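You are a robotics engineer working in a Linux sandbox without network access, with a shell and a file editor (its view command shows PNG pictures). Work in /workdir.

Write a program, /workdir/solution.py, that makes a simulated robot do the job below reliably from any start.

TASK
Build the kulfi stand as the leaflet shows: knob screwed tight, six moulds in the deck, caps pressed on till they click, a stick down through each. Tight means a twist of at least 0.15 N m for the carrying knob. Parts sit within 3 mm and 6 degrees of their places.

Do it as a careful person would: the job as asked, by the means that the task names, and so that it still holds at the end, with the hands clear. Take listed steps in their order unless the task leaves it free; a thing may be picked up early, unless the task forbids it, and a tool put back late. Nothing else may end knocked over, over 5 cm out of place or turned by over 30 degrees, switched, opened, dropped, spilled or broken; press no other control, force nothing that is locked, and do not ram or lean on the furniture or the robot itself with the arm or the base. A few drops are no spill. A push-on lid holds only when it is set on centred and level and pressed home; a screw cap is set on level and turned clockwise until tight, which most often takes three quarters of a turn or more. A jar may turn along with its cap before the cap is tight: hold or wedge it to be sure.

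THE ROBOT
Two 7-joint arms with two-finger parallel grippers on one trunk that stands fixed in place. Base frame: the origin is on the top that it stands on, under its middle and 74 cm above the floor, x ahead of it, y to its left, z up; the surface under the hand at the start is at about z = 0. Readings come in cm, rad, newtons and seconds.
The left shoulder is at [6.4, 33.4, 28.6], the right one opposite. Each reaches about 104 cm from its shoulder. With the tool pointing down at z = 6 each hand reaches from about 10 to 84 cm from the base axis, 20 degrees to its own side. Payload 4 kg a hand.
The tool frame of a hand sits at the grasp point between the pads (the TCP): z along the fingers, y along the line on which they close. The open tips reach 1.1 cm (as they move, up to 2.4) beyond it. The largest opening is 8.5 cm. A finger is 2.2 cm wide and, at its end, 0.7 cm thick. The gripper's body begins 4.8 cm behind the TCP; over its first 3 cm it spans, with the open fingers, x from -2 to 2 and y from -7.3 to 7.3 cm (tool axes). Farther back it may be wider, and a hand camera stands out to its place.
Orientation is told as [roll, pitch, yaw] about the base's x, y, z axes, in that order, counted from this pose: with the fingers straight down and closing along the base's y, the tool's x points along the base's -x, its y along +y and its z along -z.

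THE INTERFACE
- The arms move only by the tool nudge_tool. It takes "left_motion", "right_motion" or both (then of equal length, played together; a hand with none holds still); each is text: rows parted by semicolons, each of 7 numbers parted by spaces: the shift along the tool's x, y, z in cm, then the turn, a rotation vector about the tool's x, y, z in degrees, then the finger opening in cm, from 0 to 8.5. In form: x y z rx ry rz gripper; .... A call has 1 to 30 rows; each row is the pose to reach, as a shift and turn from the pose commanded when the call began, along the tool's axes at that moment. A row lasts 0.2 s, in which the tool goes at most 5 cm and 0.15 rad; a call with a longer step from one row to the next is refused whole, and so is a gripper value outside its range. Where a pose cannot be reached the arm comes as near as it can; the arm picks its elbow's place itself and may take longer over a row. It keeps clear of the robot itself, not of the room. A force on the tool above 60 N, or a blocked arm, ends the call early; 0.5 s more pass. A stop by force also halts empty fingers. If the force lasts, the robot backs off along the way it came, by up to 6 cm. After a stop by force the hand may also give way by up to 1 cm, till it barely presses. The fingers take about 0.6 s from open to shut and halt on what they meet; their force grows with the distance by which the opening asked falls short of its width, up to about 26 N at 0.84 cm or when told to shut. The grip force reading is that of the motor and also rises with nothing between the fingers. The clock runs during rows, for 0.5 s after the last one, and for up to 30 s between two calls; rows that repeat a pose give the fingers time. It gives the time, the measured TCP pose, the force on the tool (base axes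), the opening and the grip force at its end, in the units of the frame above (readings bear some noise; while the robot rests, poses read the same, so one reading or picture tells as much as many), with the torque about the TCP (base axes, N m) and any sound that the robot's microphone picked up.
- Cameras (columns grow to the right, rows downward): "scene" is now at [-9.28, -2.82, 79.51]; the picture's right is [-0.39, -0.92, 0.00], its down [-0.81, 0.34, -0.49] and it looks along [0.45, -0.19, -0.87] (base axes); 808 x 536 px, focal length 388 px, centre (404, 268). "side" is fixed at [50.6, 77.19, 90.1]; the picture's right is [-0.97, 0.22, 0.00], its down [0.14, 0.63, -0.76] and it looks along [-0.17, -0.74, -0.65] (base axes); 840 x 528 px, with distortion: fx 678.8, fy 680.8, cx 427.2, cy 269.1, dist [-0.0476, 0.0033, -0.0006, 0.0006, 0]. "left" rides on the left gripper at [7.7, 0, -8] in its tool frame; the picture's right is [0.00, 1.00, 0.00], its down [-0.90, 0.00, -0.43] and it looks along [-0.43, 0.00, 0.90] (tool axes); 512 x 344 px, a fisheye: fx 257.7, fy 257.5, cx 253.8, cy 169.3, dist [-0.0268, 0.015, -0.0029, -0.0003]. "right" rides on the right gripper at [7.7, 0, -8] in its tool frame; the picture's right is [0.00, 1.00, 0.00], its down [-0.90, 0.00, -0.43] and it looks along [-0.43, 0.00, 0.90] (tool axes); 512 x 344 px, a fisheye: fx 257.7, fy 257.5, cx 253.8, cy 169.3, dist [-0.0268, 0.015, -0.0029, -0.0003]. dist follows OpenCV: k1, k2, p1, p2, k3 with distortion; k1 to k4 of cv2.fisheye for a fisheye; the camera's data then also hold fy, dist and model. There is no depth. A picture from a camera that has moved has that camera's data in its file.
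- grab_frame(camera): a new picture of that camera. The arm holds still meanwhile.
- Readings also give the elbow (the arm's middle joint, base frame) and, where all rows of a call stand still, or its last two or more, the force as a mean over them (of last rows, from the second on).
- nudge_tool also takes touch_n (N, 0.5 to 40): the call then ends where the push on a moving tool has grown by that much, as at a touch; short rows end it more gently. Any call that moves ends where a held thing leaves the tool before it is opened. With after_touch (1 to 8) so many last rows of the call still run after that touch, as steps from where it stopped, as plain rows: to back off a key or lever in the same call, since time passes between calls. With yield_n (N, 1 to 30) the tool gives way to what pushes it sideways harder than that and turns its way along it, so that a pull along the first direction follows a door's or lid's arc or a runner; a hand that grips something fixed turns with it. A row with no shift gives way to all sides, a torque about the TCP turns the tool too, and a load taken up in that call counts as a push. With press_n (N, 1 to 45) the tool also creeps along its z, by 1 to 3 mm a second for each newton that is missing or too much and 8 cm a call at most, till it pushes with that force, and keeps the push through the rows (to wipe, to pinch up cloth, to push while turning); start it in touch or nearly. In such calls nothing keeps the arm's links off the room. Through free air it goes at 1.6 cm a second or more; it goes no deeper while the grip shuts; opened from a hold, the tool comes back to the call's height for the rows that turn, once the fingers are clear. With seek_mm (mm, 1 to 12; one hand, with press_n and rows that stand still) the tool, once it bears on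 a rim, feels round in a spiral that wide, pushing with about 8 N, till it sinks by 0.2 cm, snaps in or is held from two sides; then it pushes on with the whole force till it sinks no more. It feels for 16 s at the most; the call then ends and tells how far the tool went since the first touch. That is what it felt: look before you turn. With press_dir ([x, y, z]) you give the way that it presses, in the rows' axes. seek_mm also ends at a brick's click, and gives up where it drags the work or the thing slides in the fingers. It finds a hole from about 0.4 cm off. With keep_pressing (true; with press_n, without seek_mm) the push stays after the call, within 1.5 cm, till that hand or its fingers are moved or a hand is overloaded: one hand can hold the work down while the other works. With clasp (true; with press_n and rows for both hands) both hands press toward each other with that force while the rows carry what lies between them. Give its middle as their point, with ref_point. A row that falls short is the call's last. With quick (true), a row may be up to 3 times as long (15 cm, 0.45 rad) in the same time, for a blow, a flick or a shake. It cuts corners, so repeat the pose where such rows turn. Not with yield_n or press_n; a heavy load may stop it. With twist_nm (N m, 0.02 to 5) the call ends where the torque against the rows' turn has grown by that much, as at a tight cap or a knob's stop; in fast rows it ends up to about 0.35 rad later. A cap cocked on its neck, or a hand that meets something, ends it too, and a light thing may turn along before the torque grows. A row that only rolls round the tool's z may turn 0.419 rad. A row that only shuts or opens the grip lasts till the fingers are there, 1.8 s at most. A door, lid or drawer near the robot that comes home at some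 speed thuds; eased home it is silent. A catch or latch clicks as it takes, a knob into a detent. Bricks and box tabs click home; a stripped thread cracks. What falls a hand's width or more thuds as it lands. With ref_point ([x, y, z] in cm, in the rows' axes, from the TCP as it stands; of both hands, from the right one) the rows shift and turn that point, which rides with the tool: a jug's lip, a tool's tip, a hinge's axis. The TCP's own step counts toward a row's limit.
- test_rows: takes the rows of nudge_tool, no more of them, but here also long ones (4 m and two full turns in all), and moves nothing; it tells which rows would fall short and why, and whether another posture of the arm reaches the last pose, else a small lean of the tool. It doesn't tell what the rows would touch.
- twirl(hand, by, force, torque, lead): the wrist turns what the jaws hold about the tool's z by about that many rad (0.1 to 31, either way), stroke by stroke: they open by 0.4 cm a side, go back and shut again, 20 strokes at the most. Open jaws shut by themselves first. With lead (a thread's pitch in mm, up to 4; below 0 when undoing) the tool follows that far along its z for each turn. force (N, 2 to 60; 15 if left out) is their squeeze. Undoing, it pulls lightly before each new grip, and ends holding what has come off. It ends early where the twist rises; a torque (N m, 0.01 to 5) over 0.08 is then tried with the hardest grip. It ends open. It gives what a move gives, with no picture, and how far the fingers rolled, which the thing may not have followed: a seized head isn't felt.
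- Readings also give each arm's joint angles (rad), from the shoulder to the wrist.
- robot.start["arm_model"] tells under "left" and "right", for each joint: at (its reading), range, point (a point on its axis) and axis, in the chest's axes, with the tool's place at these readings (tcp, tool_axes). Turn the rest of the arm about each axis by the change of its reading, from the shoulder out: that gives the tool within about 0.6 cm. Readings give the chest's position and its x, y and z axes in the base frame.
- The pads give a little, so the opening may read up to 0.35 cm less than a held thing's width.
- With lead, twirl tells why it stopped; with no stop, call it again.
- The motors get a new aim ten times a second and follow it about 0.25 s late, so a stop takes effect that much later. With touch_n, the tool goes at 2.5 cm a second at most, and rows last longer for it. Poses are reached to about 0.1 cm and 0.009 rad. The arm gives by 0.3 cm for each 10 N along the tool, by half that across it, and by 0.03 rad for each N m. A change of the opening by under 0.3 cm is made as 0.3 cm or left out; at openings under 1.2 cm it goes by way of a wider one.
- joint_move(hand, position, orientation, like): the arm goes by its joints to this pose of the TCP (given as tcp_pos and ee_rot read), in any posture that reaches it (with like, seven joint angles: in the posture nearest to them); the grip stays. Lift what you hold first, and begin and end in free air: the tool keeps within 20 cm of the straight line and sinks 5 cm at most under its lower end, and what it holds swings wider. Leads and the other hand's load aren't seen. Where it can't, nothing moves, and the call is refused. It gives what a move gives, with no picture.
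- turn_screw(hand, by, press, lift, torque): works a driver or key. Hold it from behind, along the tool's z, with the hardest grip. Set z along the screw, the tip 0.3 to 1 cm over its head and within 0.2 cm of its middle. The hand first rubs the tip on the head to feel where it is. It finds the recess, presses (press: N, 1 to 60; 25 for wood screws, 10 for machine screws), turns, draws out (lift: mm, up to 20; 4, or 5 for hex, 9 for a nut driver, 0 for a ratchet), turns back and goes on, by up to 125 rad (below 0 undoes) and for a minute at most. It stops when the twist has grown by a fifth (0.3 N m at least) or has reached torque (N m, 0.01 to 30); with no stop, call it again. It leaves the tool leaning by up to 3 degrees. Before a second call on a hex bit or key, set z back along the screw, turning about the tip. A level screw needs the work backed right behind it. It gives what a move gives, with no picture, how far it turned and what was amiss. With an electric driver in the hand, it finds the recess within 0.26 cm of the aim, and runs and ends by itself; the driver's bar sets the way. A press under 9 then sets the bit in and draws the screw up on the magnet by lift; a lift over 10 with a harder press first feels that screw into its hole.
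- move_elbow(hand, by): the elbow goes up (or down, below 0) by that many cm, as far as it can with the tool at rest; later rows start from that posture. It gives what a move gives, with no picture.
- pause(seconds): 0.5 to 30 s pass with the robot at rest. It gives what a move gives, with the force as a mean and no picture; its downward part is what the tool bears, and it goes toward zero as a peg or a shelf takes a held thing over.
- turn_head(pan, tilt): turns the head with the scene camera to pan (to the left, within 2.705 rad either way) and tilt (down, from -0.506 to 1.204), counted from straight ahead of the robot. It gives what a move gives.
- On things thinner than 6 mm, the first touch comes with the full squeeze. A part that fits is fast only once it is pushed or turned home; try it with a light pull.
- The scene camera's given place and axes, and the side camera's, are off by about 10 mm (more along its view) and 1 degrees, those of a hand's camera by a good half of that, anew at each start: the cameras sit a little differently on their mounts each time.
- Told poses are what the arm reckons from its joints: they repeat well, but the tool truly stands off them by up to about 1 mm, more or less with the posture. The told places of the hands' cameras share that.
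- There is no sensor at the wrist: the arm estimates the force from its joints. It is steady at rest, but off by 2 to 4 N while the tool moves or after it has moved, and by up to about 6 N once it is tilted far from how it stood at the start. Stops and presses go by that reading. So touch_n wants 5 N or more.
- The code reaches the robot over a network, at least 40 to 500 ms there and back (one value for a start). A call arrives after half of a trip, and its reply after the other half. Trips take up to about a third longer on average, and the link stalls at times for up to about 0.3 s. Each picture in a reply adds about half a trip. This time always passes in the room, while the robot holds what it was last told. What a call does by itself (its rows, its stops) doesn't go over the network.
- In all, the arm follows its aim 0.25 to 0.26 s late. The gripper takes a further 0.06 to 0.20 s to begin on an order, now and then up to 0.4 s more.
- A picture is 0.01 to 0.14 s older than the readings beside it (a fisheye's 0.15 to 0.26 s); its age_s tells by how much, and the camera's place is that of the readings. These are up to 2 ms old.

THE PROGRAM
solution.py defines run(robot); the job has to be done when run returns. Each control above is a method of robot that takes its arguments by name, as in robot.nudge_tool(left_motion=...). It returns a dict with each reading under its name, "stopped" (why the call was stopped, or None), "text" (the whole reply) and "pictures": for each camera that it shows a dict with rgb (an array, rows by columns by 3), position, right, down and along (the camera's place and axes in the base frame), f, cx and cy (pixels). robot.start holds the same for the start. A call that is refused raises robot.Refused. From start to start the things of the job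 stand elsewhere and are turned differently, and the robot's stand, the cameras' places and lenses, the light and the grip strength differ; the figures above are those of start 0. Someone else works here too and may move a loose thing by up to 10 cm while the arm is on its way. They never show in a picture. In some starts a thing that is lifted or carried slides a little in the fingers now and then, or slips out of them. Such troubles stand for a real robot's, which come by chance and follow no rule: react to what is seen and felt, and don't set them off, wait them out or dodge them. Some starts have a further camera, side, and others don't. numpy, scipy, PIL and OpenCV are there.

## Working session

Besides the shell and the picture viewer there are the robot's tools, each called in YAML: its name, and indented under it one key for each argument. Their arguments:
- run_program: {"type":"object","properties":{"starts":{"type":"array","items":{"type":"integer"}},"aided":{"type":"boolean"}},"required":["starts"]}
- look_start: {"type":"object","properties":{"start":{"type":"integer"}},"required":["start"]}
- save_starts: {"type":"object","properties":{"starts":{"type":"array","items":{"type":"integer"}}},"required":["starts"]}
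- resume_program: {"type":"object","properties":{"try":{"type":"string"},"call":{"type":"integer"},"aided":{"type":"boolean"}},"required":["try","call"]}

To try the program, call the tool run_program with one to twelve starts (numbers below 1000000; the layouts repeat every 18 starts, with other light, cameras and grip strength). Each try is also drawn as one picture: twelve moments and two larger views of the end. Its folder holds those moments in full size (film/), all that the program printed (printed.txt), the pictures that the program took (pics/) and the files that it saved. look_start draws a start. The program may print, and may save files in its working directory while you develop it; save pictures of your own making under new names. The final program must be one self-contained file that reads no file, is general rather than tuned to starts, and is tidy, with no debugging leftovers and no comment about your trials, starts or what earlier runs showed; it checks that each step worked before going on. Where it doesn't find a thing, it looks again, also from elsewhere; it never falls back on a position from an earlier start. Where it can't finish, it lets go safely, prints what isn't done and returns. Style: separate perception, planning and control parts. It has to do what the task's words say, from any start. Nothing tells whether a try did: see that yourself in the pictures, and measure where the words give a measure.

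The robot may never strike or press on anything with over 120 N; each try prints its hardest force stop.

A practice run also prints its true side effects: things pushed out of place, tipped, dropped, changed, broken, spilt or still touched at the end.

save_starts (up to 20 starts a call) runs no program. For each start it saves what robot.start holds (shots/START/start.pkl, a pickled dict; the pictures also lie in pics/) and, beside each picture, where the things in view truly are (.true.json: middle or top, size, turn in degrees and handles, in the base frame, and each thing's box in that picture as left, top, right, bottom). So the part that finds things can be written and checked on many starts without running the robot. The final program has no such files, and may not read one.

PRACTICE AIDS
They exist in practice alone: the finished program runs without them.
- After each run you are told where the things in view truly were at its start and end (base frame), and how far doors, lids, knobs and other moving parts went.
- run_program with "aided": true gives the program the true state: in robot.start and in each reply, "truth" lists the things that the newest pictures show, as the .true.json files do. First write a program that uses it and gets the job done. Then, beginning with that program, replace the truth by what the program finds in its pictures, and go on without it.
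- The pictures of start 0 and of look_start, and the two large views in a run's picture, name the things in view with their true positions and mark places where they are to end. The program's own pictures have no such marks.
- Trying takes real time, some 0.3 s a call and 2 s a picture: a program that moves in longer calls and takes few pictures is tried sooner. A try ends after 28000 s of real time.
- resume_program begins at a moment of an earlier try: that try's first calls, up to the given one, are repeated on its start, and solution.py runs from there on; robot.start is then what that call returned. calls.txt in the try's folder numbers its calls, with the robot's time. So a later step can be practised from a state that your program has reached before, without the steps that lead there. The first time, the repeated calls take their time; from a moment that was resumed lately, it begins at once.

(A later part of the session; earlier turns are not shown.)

View /workdir/v/a.png

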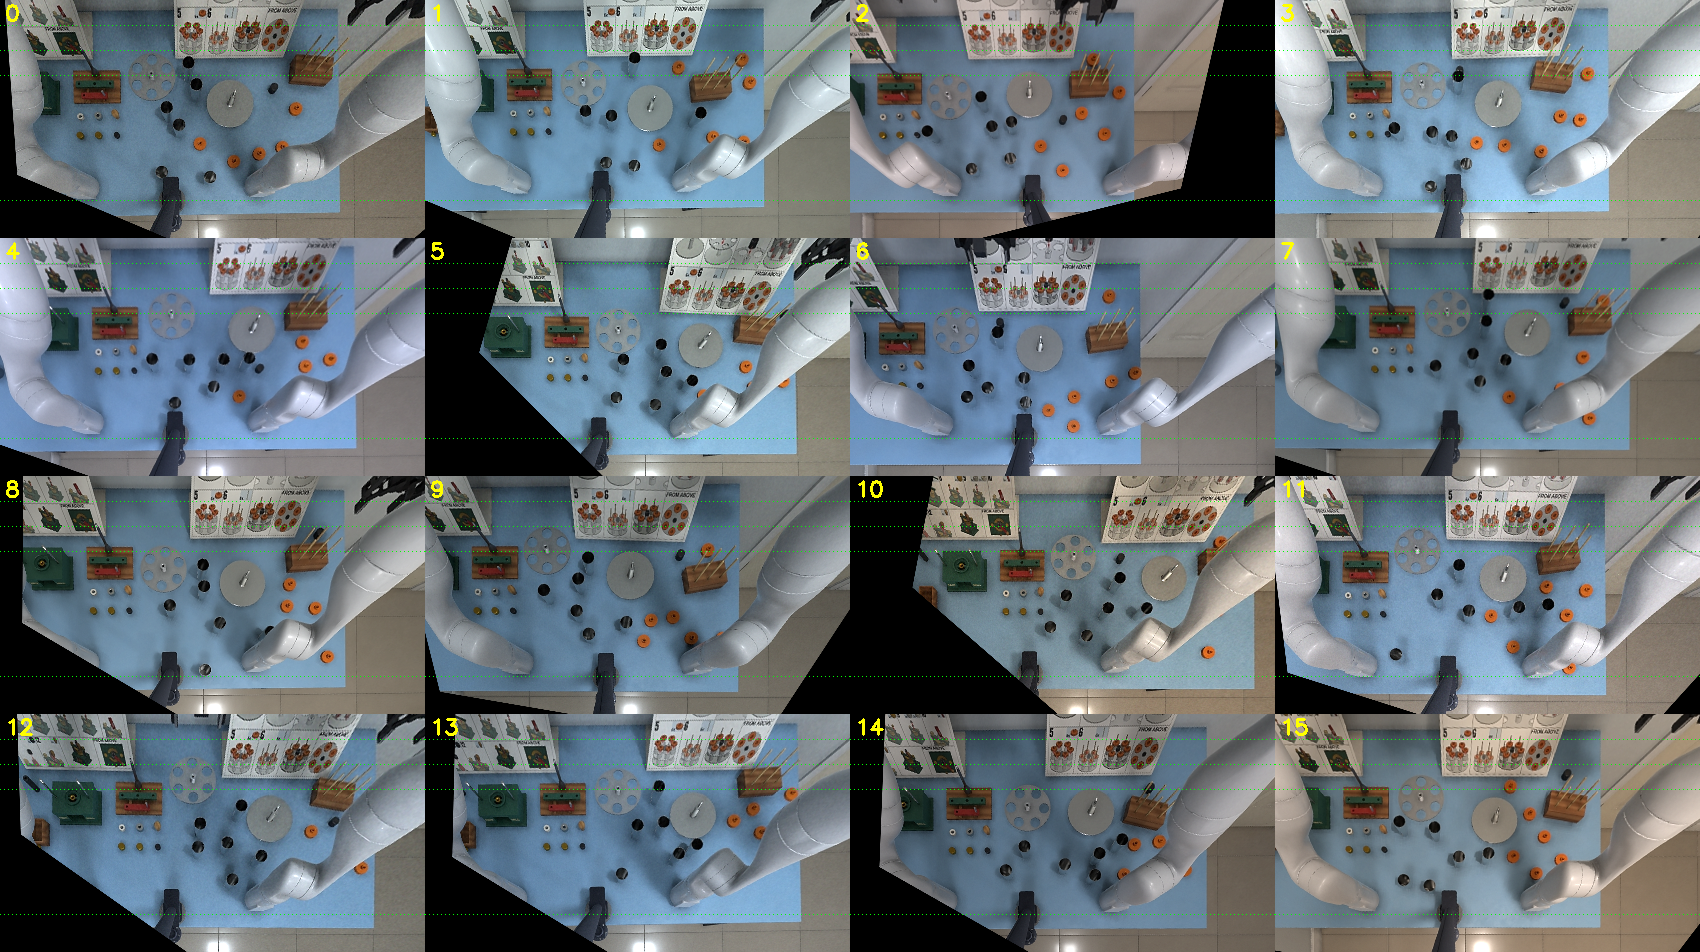

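```bash
cd /workdir && ls -la && cat base.py && cat vis0.py
```

```text
total 72
drwxr-xr-x  7 agent agent 4096 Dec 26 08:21 .
drwxr-xr-x 22 root  root  4096 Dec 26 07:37 ..
-rw-r--r--  1 agent agent 5490 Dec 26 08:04 base.py
-rw-r--r--  1 agent agent  176 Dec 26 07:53 cal_r0.npy
-rw-r--r--  1 agent agent  547 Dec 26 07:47 kin0.py
-rw-r--r--  1 agent agent 1592 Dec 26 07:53 m1.py
-rw-r--r--  1 agent agent 1316 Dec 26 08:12 m2.py
-rw-r--r--  1 agent agent 1647 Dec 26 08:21 m3.py
drwxr-xr-x  2 agent agent 4096 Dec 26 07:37 pics
drwxr-xr-x  9 agent agent 4096 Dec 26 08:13 runs
drwxr-xr-x 20 agent agent 4096 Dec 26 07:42 shots
-rw-r--r--  1 agent agent  785 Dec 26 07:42 show.py
-rw-r--r--  1 agent agent 7372 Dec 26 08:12 solution.py
drwxr-xr-x  3 agent agent 4096 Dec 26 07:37 start0
drwxr-xr-x  2 agent agent 4096 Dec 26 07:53 v
-rw-r--r--  1 agent agent 3606 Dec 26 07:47 vis0.py
import numpy as np, cv2, pickle, time
from scipy.spatial.transform import Rotation as Rot
R0=np.diag([-1.,1,-1])
def Rz(a): return Rot.from_euler('z',a).as_matrix()
def Ry(a): return Rot.from_euler('y',a).as_matrix()
def ori(r=0,p=0,y=0): return Rot.from_euler('xyz',[r,p,y]).as_matrix()@R0
def dn(yaw,tilt=0): return Rz(yaw)@Ry(tilt)@R0
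def wrap(a): return (a+np.pi)%(2*np.pi)-np.pi
def ik(name,p,R):
    s=1 if name=='right' else -1
    S=np.array([6,-33.*s,28.58]);W=np.array(p)-30.95*R[:,2]-S
    az=np.arctan2(W[1],W[0]);r=np.hypot(W[0],W[1]);d=np.linalg.norm(W);a,b=42.08,31.43
    c=(d*d-a*a-b*b)/(2*a*b)
    q4=np.arccos(np.clip(c,-1,1));q2=np.arctan2(r,W[2])-np.arctan2(b*np.sin(q4),a+b*np.cos(q4))
    M=(Rz(az)@Ry(q2+q4)).T@R@Rz(np.pi)
    a5=np.arctan2(M[1,2],M[0,2]);q6=np.arccos(np.clip(M[2,2],-1,1))
    if abs(a5)>np.pi/2: a5=wrap(a5+np.pi);q6=-q6
    N=(Rz(a5)@Ry(q6)).T@M;a7=np.arctan2(N[1,0],N[0,0])
    return [s*az,q2,0,q4,-s*a5,q6,-s*a7]
class Arm:
    def __init__(s,robot,name):
        s.r=robot;s.n=name
        st=robot.start;s.o=st
        s.p=np.array(st[name+'_tcp_pos'],float);s.R=ori(*st[name+'_ee_rot']);s.g=min(8.5,st[name+'_width'])
    def rows(s,p,R,g,step=4.0):
        d=s.R.T@(np.array(p)-s.p); rv=Rot.from_matrix(s.R.T@R).as_rotvec()
        n=int(max(1,np.ceil(np.linalg.norm(d)/step),np.ceil(np.linalg.norm(rv)/0.14)))
        return [[*(d*k/n),*np.degrees(rv*k/n),g] for k in range(1,n+1)]
    def rep(s,tag,o,t):
        s.o=o;n=s.n
        print(n[0],tag,'->',o[n+'_tcp_pos'],o[n+'_ee_rot'],'F',o[n+'_force'],'M',o[n+'_moment'],'w',o[n+'_width'],o[n+'_grasp_force'],'q',np.round(o[n+'_joint angles'],2).tolist(),'t',o['time'],(o['stopped'] or '')[:90])
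        known=('time','left_','right_','chest','head pan','left joints','right joints','truth')
        for l in o['text'].split('\n'):
            if not l.startswith(known) and not l.startswith('stopped in'): print('     |',l[:400])
    def sync(s):
        s.p=np.array(s.o[s.n+'_tcp_pos'],float);s.R=ori(*s.o[s.n+'_ee_rot'])
    def txt(s,rows): return '; '.join(' '.join('%.4f'%v for v in r) for r in rows)
    def go(s,p=None,R=None,g=None,step=4.0,hold=0,**kw):
        p=s.p if p is None else np.array(p,float);R=s.R if R is None else R;g=s.g if g is None else g
        rows=s.rows(p,R,g,step); rows+= [rows[-1]]*hold
        t=time.time()
        o=s.r.nudge_tool(**{s.n+'_motion':s.txt(rows)},**kw)
        s.p=p;s.R=R;s.g=g
        s.rep('go %s g%s %s'%(np.round(p,2),g,kw or ''),o,t)
        if o['stopped'] or np.linalg.norm(o[s.n+'_tcp_pos']-p)>.5 or 'press_n' in kw: s.sync()
        return o
    def by(s,dx=0,dy=0,dz=0,**kw): return s.go(s.p+[dx,dy,dz],**kw)
    def test(s,p,R):
        o=s.r.test_rows(**{s.n+'_motion':s.txt(s.rows(p,R,s.g))});print('test',p,o)
    def jm(s,p,R):
        q=ik(s.n,p,R);t=time.time()
        try: o=s.r.joint_move(hand=s.n,position=[float(v) for v in p],orientation=Rot.from_matrix(R@R0).as_euler('xyz').tolist(),like=[float(v) for v in q])
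        except s.r.Refused as e:
            print('refused',p,np.round(q,2),e);return None
        s.p=np.array(p,float);s.R=R
        s.rep('jm %s like %s'%(np.round(p,2),np.round(q,2).tolist()),o,t);return o
    def shot(s,cam=None):
        o=s.r.grab_frame(camera=cam or s.n);return o['pictures'][cam or s.n]
    def lookat(s,target,yaw,dist,elev):
        R=dn(yaw,-(np.pi/2-elev-0.445));al=R@np.array([-0.43,0,.9])
        return np.array(target)-dist*al-R@np.array([7.7,0,-8]),R
    def fly(s,p,yaw,tilt=0,g=None):
        S=np.array([6,-33. if s.n=='right' else 33]);g=s.g if g is None else g
        def cyl(p,R):
            d=p[:2]-S;az=np.arctan2(d[1],d[0]);y=np.arctan2(-R[0,1],R[1,1]);t=np.arcsin(R[2,0])
            return np.array([az,np.hypot(*d),p[2],wrap(y-az+np.pi),t])
        p=np.array(p,float);a=cyl(s.p,s.R);b=cyl(p,dn(yaw,tilt))
        def pose(c): return np.array([*(S+c[1]*np.array([np.cos(c[0]),np.sin(c[0])])),c[2]]),dn(c[3]+c[0]-np.pi,c[4])
        d=b-a;n=int(np.ceil(max(np.hypot(np.hypot(d[0]*max(a[1],b[1]),d[1]),d[2])/4,np.hypot(d[3]+d[0],d[4])/.14,abs(d[0])/.14,.1)))
        P=[pose(a+d*k/n) for k in range(1,n+1)]
        for i in range(0,n,20):
            rows=[[*(s.R.T@(q-s.p)),*np.degrees(Rot.from_matrix(s.R.T@R).as_rotvec()),g] for q,R in P[i:i+20]]
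            t=time.time();o=s.r.nudge_tool(**{s.n+'_motion':s.txt(rows)});s.p,s.R=P[i:i+20][-1];s.g=g
            s.rep('fly %s'%np.round(s.p,2),o,t)
            if np.linalg.norm(o[s.n+'_tcp_pos']-s.p)>.5: s.sync();print('SHORT')
        return o
    def fine(s,p,tol=.04):
        for i in range(4):
            e=np.array(p)-s.o[s.n+'_tcp_pos']
            if np.hypot(*e[:2])<tol: break
            s.go(s.p+e)
    def call(s,name,**kw):
        t=time.time();o=getattr(s.r,name)(**kw);s.rep(name+str(kw),o,t);s.sync();return o
def tr(o,*names):
    for t in o.get('truth',[]):
        if any(n in t['name'] for n in names): print('     T',{k:v for k,v in t.items() if k not in('box','size')})
def yaws(o): return [(t['name'][-4:],t['yaw'],t['foot_top_z'][0]) for t in o.get('truth',[]) if t['name'][-4:] in('base','deck','knob')]
def roll(A,ang,dz=0,g=None,step=.41,hold=0,**kw):
    g=A.g if g is None else g;n=int(np.ceil(abs(ang)/step));t=time.time()
    rows=[[0,0,dz*k/n,0,0,np.degrees(ang*k/n),g] for k in range(1,n+1)];rows+=[rows[-1]]*hold
    o=A.r.nudge_tool(**{A.n+'_motion':A.txt(rows)},**kw);A.g=g;A.rep('roll %.2f %s'%(ang,kw or ''),o,t);A.sync();print('      ',yaws(o));return o
import numpy as np, cv2, json
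from scipy.spatial.transform import Rotation as Rot
from scipy.optimize import least_squares
from scipy.ndimage import map_coordinates
class Cam:
    def __init__(s,d):
        s.d=d; s.rgb=d.get('rgb'); s.p=np.array(d['position'],float)
        R=np.array([d['right'],d['down'],d['along']],float).T
        u,_,vt=np.linalg.svd(R); s.R=u@vt
        s.fx=d['f'];s.fy=d.get('fy',d['f']);s.cx=d['cx'];s.cy=d['cy'];s.k=d.get('dist');s.model=d.get('model')
    def moved(s,x):
        c=Cam(s.d); c.p=s.p+s.R@x[:3]; c.R=s.R@Rot.from_rotvec(x[3:6]).as_matrix(); return c
    def proj(s,P):
        q=(np.asarray(P,float)-s.p)@s.R
        if s.model=='fisheye':
            r=np.hypot(q[...,0],q[...,1]); t=np.arctan2(r,q[...,2]); t2=t*t;k=s.k
            td=t*(1+t2*(k[0]+t2*(k[1]+t2*(k[2]+t2*k[3])))); f=td/np.maximum(r,1e-9)
            x,y=q[...,0]*f,q[...,1]*f
        else:
            x,y=q[...,0]/q[...,2],q[...,1]/q[...,2]
            if s.k is not None:
                k=s.k;r2=x*x+y*y;g=1+r2*(k[0]+r2*(k[1]+r2*k[4]))
                x,y=x*g+2*k[2]*x*y+k[3]*(r2+2*x*x),y*g+k[2]*(r2+2*y*y)+2*k[3]*x*y
        return np.stack([s.fx*x+s.cx,s.fy*y+s.cy],-1)
    def ray(s,uv):
        uv=np.asarray(uv,float);x=(uv[...,0]-s.cx)/s.fx;y=(uv[...,1]-s.cy)/s.fy
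        if s.model=='fisheye':
            td=np.hypot(x,y);t=td.copy();k=s.k
            for _ in range(6):
                t2=t*t;t=td/(1+t2*(k[0]+t2*(k[1]+t2*(k[2]+t2*k[3]))))
            f=np.sin(t)/np.maximum(td,1e-9);v=np.stack([x*f,y*f,np.cos(t)],-1)
        else: v=np.stack([x,y,np.ones_like(x)],-1)
        return v@s.R.T
    def hit(s,uv,z):
        v=s.ray(uv);return s.p+v*((z-s.p[2])/v[...,2])[...,None]
def load(f):
    d=json.load(open(f[:-4]+'.json'));d['rgb']=cv2.imread(f)[...,::-1].copy();return Cam(d)
def circ(c,r,n=72):
    a=np.arange(n)*2*np.pi/n;return np.array(c,float)+r*np.stack([np.cos(a),np.sin(a),0*a],-1)
def draw(cam,curves,box=None,sc=4,gain=1.6):
    im=np.clip(cam.rgb[...,::-1]*gain,0,255).astype(np.uint8)
    if box is None:
        uv=np.vstack([cam.proj(c) for c in curves]);box=[*(uv.min(0)-12),*(uv.max(0)+12)]
    x0,y0,x1,y1=[int(v) for v in box];x0=max(x0,0);y0=max(y0,0)
    im=cv2.resize(im[y0:y1,x0:x1],None,fx=sc,fy=sc,interpolation=cv2.INTER_CUBIC)
    for c in curves:
        for u in (cam.proj(c)-[x0,y0]+.5)*sc-.5: cv2.circle(im,(int(u[0]*16),int(u[1]*16)),12,(0,255,0),-1,cv2.LINE_AA,4)
    return im
def edges(cam,P,w=4,pol=0,ch=None):
    uv=cam.proj(P);t=np.roll(uv,-1,0)-np.roll(uv,1,0);n=np.stack([t[:,1],-t[:,0]],-1);n/=np.linalg.norm(n,axis=1)[:,None]
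    if np.mean(np.sum(n*(uv-uv.mean(0)),1))<0:n=-n
    s=np.arange(-w,w+.01,.25);q=uv[:,None]+s[None,:,None]*n[:,None]
    im=cv2.GaussianBlur(cam.rgb.astype(np.float32),(0,0),0.7)
    if ch is not None: im=(im@np.array(ch,np.float32))[...,None]
    pr=np.stack([map_coordinates(im[...,c],[q[...,1],q[...,0]],order=3,mode='nearest') for c in range(im.shape[2])],-1)
    g=np.gradient(pr,axis=1)*4;g=np.linalg.norm(g,axis=2) if pol==0 else pol*g[...,0]
    i=np.clip(g.argmax(1),1,len(s)-2);a=np.arange(len(P));d=(g[a,i-1]-g[a,i+1])/(2*(g[a,i-1]-2*g[a,i]+g[a,i+1])-1e-9)
    o=s[i]+.25*np.clip(d,-1,1);ok=(uv[:,0]>2)&(uv[:,0]<cam.rgb.shape[1]-3)&(uv[:,1]>2)&(uv[:,1]<cam.rgb.shape[0]-3)
    return uv+o[:,None]*n,n,g[a,i]*ok
def tile(ims,n):
    h=max(i.shape[0] for i in ims);w=max(i.shape[1] for i in ims)
    ims=[cv2.copyMakeBorder(i,0,h-i.shape[0],0,w-i.shape[1],0) for i in ims]
    while len(ims)%n: ims.append(ims[0]*0)
    return np.vstack([np.hstack(ims[i:i+n]) for i in range(0,len(ims),n)])
```

```bash
cd /workdir && cat solution.py | tail -120 && cat m1.py && cat show.py && ls runs runs/008_start0
```

```text
import numpy as np, cv2, pickle, time
from scipy.spatial.transform import Rotation as Rot
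R0=np.diag([-1.,1,-1])
def Rz(a): return Rot.from_euler('z',a).as_matrix()
def Ry(a): return Rot.from_euler('y',a).as_matrix()
def ori(r=0,p=0,y=0): return Rot.from_euler('xyz',[r,p,y]).as_matrix()@R0
def dn(yaw,tilt=0): return Rz(yaw)@Ry(tilt)@R0
def wrap(a): return (a+np.pi)%(2*np.pi)-np.pi
def ik(name,p,R):
    s=1 if name=='right' else -1
    S=np.array([6,-33.*s,28.58]);W=np.array(p)-30.95*R[:,2]-S
    az=np.arctan2(W[1],W[0]);r=np.hypot(W[0],W[1]);d=np.linalg.norm(W);a,b=42.08,31.43
    c=(d*d-a*a-b*b)/(2*a*b)
    q4=np.arccos(np.clip(c,-1,1));q2=np.arctan2(r,W[2])-np.arctan2(b*np.sin(q4),a+b*np.cos(q4))
    M=(Rz(az)@Ry(q2+q4)).T@R@Rz(np.pi)
    a5=np.arctan2(M[1,2],M[0,2]);q6=np.arccos(np.clip(M[2,2],-1,1))
    if abs(a5)>np.pi/2: a5=wrap(a5+np.pi);q6=-q6
    N=(Rz(a5)@Ry(q6)).T@M;a7=np.arctan2(N[1,0],N[0,0])
    return [s*az,q2,0,q4,-s*a5,q6,-s*a7]
class Arm:
    def __init__(s,robot,name):
        s.r=robot;s.n=name
        st=robot.start;s.o=st
        s.p=np.array(st[name+'_tcp_pos'],float);s.R=ori(*st[name+'_ee_rot']);s.g=min(8.5,st[name+'_width'])
    def rows(s,p,R,g,step=4.0):
        d=s.R.T@(np.array(p)-s.p); rv=Rot.from_matrix(s.R.T@R).as_rotvec()
        n=int(max(1,np.ceil(np.linalg.norm(d)/step),np.ceil(np.linalg.norm(rv)/0.14)))
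        return [[*(d*k/n),*np.degrees(rv*k/n),g] for k in range(1,n+1)]
    def rep(s,tag,o,t):
        s.o=o;n=s.n
        print(n[0],tag,'->',o[n+'_tcp_pos'],o[n+'_ee_rot'],'F',o[n+'_force'],'M',o[n+'_moment'],'w',o[n+'_width'],o[n+'_grasp_force'],'q',np.round(o[n+'_joint angles'],2).tolist(),'t',o['time'],(o['stopped'] or '')[:90])
        known=('time','left_','right_','chest','head pan','left joints','right joints','truth')
        for l in o['text'].split('\n'):
            if not l.startswith(known) and not l.startswith('stopped in'): print('     |',l[:400])
    def sync(s):
        s.p=np.array(s.o[s.n+'_tcp_pos'],float);s.R=ori(*s.o[s.n+'_ee_rot'])
    def txt(s,rows): return '; '.join(' '.join('%.4f'%v for v in r) for r in rows)
    def go(s,p=None,R=None,g=None,step=4.0,hold=0,**kw):
        p=s.p if p is None else np.array(p,float);R=s.R if R is None else R;g=s.g if g is None else g
        rows=s.rows(p,R,g,step); rows+= [rows[-1]]*hold
        t=time.time()
        o=s.r.nudge_tool(**{s.n+'_motion':s.txt(rows)},**kw)
        s.p=p;s.R=R;s.g=g
        s.rep('go %s g%s %s'%(np.round(p,2),g,kw or ''),o,t)
        if o['stopped'] or np.linalg.norm(o[s.n+'_tcp_pos']-p)>.5 or 'press_n' in kw: s.sync()
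        return o
    def by(s,dx=0,dy=0,dz=0,**kw): return s.go(s.p+[dx,dy,dz],**kw)
    def test(s,p,R):
        o=s.r.test_rows(**{s.n+'_motion':s.txt(s.rows(p,R,s.g))});print('test',p,o)
    def jm(s,p,R):
        q=ik(s.n,p,R);t=time.time()
        try: o=s.r.joint_move(hand=s.n,position=[float(v) for v in p],orientation=Rot.from_matrix(R@R0).as_euler('xyz').tolist(),like=[float(v) for v in q])
        except s.r.Refused as e:
            print('refused',p,np.round(q,2),e);return None
        s.p=np.array(p,float);s.R=R
        s.rep('jm %s like %s'%(np.round(p,2),np.round(q,2).tolist()),o,t);return o
    def shot(s,cam=None):
        o=s.r.grab_frame(camera=cam or s.n);return o['pictures'][cam or s.n]
    def lookat(s,target,yaw,dist,elev):
        R=dn(yaw,-(np.pi/2-elev-0.445));al=R@np.array([-0.43,0,.9])
        return np.array(target)-dist*al-R@np.array([7.7,0,-8]),R
    def fly(s,p,yaw,tilt=0,g=None):
        S=np.array([6,-33. if s.n=='right' else 33]);g=s.g if g is None else g
        def cyl(p,R):
            d=p[:2]-S;az=np.arctan2(d[1],d[0]);y=np.arctan2(-R[0,1],R[1,1]);t=np.arcsin(R[2,0])
            return np.array([az,np.hypot(*d),p[2],wrap(y-az+np.pi),t])
        p=np.array(p,float);a=cyl(s.p,s.R);b=cyl(p,dn(yaw,tilt))
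        def pose(c): return np.array([*(S+c[1]*np.array([np.cos(c[0]),np.sin(c[0])])),c[2]]),dn(c[3]+c[0]-np.pi,c[4])
        d=b-a;n=int(np.ceil(max(np.hypot(np.hypot(d[0]*max(a[1],b[1]),d[1]),d[2])/4,np.hypot(d[3]+d[0],d[4])/.14,abs(d[0])/.14,.1)))
        P=[pose(a+d*k/n) for k in range(1,n+1)]
        for i in range(0,n,20):
            rows=[[*(s.R.T@(q-s.p)),*np.degrees(Rot.from_matrix(s.R.T@R).as_rotvec()),g] for q,R in P[i:i+20]]
            t=time.time();o=s.r.nudge_tool(**{s.n+'_motion':s.txt(rows)});s.p,s.R=P[i:i+20][-1];s.g=g
            s.rep('fly %s'%np.round(s.p,2),o,t)
            if np.linalg.norm(o[s.n+'_tcp_pos']-s.p)>.5: s.sync();print('SHORT')
        return o
    def fine(s,p,tol=.04):
        for i in range(4):
            e=np.array(p)-s.o[s.n+'_tcp_pos']
            if np.hypot(*e[:2])<tol: break
            s.go(s.p+e)
    def call(s,name,**kw):
        t=time.time();o=getattr(s.r,name)(**kw);s.rep(name+str(kw),o,t);s.sync();return o
def tr(o,*names):
    for t in o.get('truth',[]):
        if any(n in t['name'] for n in names): print('     T',{k:v for k,v in t.items() if k not in('box','size')})
def yaws(o): return [(t['name'][-4:],t['yaw'],t['foot_top_z'][0]) for t in o.get('truth',[]) if t['name'][-4:] in('base','deck','knob')]
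def roll(A,ang,dz=0,g=None,step=.41,hold=0,**kw):
    g=A.g if g is None else g;n=int(np.ceil(abs(ang)/step));t=time.time()
    rows=[[0,0,dz*k/n,0,0,np.degrees(ang*k/n),g] for k in range(1,n+1)];rows+=[rows[-1]]*hold
    o=A.r.nudge_tool(**{A.n+'_motion':A.txt(rows)},**kw);A.g=g;A.rep('roll %.2f %s'%(ang,kw or ''),o,t);A.sync();print('      ',yaws(o));return o
def near(o,name,p):
    ts=[t for t in o.get('truth',[]) if name in t['name']]
    if ts:
        t=min(ts,key=lambda t:np.hypot(*(np.array(t['centre'][:2])-p[:2])));print('     T',t['name'],t['centre'],t['tilt'],t['foot_top_z'])
def run(robot):
    L=Arm(robot,'left');A=Arm(robot,'right')
    A.by(dz=10);A.jm([37.8,-23,21],dn(3.14));A.shot()
    B=np.array([37.72,-22.92])
    H=[B+6.58*np.array([np.cos(a),np.sin(a)]) for a in np.radians(-8.5+60*np.arange(6))]
    for m,k,off in (((39.9,-9.3),1,0),((32,1.2),2,0.2)):
        yaw=np.radians(-8.5+60*k+90)
        A.fly([*m,20],2.9 if k==1 else 4.0,g=6.5);A.go([*m,12]);A.shot();A.go([*m,8.8]);A.go(g=0,hold=1);A.shot();A.go([*m,22]);A.shot();near(A.o,'mould',m)
        A.fly([H[k][0]+off,H[k][1],19],yaw);A.shot();near(A.o,'mould',H[k])
        A.by(dz=-6);A.by(dz=-5,touch_n=6);near(A.o,'mould',H[k]);A.go(g=6,hold=1);near(A.o,'mould',H[k]);A.by(dz=6);A.shot();A.by(dz=5)
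    for c,k,off in (((34.69,-47.96),1,0),((21.99,-11.46),2,.2)):
        yaw=np.radians(-8.5+60*k+90)
        A.fly([*c,20],2.0 if k==1 else 3.5,g=7);A.go([*c,6]);A.shot();A.go([*c,2.3]);A.go(g=0,hold=1);A.shot();A.go([*c,16]);A.shot()
        A.fly([H[k][0]+off,H[k][1],14],yaw);A.shot()
        A.by(dz=-5,touch_n=6);A.shot();near(A.o,'mould',H[k])
        for j in range(5): A.by(dz=-.2,hold=2)
        A.shot();near(A.o,'mould',H[k])
        A.go(g=6.2,hold=1);A.by(dz=5);A.shot();A.by(dz=5)
    for c,k,off in (((47.2,-48.8),1,0),((46.8,-53.3),2,.2)):
        A.fly([*c,20],1.5,g=2.5);A.shot();A.go([*c,14.8]);A.shot();A.go(g=0,hold=1);A.shot();A.go([*c,27]);A.shot();near(A.o,'stick',c)
        A.fly([H[k][0]+off,H[k][1],26],3.0);A.shot();near(A.o,'stick',H[k])
        A.by(dz=-4,touch_n=6);A.shot();near(A.o,'stick',H[k])
        A.by(dz=-10,touch_n=10);near(A.o,'stick',H[k])
        A.go(g=2,hold=1);A.by(dz=6);A.shot();near(A.o,'stick',H[k])
from vis0 import *
import glob
np.set_printoptions(suppress=True,linewidth=200)
fs=sorted(glob.glob('runs/004_start0/pics/*right.png'))[1:]
cs=[load(f) for f in fs]
def model(x):
    c=np.array([x[6],x[7],x[13]])
    out=[circ(c,x[14],120)]
    for k in range(6):
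        a=x[8]+k*np.pi/3; out.append(circ(c+x[9]*np.array([np.cos(a),np.sin(a),0]),x[10],40))
    out.append(circ([*c[:2],x[15]],x[11],30));out.append(circ([*c[:2],x[15]],x[12],30))
    return out
x=np.array([0,0,0,0,0,0,48.6,7.3,0,6.6,1.95,1.1,.45,.2,9.2,2.2])
for w in (10,8,4,2,2):
    E=[[edges(c.moved(x),P,w if i<7 else min(w,3),pol=(1 if i==0 else -1) if i<7 else 0,ch=(-1,0,1) if i<7 else None) for i,P in enumerate(model(x))] for c in cs[:6]]
    def res(x):
        m=model(x);r=[x[:3]/.6*.2,x[3:6]/.01*.2,[(x[13]-.2)*100,x[11]-1.1,x[12]-.45,x[15]-2.2]]
        for c,e in zip(cs,E):
            cc=c.moved(x)
            for i,(P,(uv,n,g)) in enumerate(zip(m,e)):
                if i<7 or w<4: r.append(np.sum((cc.proj(P)-uv)*n,1)*(g>2))
        return np.concatenate(r)
    s=least_squares(res,x,loss='cauchy',f_scale=w/6);x=s.x;print(np.round(x,4),np.median(abs(s.fun)))
print(np.sqrt(np.diag(np.linalg.inv(s.jac.T@s.jac)))*.3)
np.save('cal_r0.npy',x[:6])
X=x[:6]
def rev(c,prof): return [circ([c[0],c[1],z],r,max(16,int(r*14))) for r,z in prof]
base=[(9.2,0),(9.2,.4),(1.1,5.4),(.4,8.8),(.4,5.4),(1.1,.4)]
ims=[draw(c.moved(X),rev((37.8,-23),base),box=(170,40,350,260),sc=3) for c in cs[6:9]]
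cv2.imwrite('v/a.png',tile(ims,3))
cv2.imwrite('v/b.png',tile([draw(c,[],box=(0,0,512,344),sc=1.5) for c in cs[9:]],2))
import json,glob,pickle
for s in range(18):
    d=pickle.load(open(f'shots/{s}/start.pkl','rb'))
    T={}
    for f in glob.glob(f'shots/{s}/pics/*.true.json'):
        for t in json.load(open(f))['things']:
            T[(t['name'],tuple(t['centre']))]=t
    print('==',s,list(d['pictures']),d['left_tcp_pos'],d['right_tcp_pos'],d['head pan, tilt'],d['chest position'],d['arm_model']['left']['point'][0],d['arm_model']['right']['point'][0])
    names=sorted(set(k[0] for k in T))
    for n in names:
        ts=[t for k,t in T.items() if k[0]==n]
        print('  ',n,set(tuple(t['size']) for t in ts),[(*t['centre'][:2],t['yaw']) if n!='kulfi mould' and n!='bamboo stick' else tuple(t['centre'][:2]) for t in ts], set(tuple(t['foot_top_z']) for t in ts), set(t['tilt'] for t in ts))
runs:
002_start0
003_start0
004_start0
005_start0
006_start0
007_start0
008_start0

runs/008_start0:
calls.txt
film
film.png
pics
printed.txt
solution.py
```

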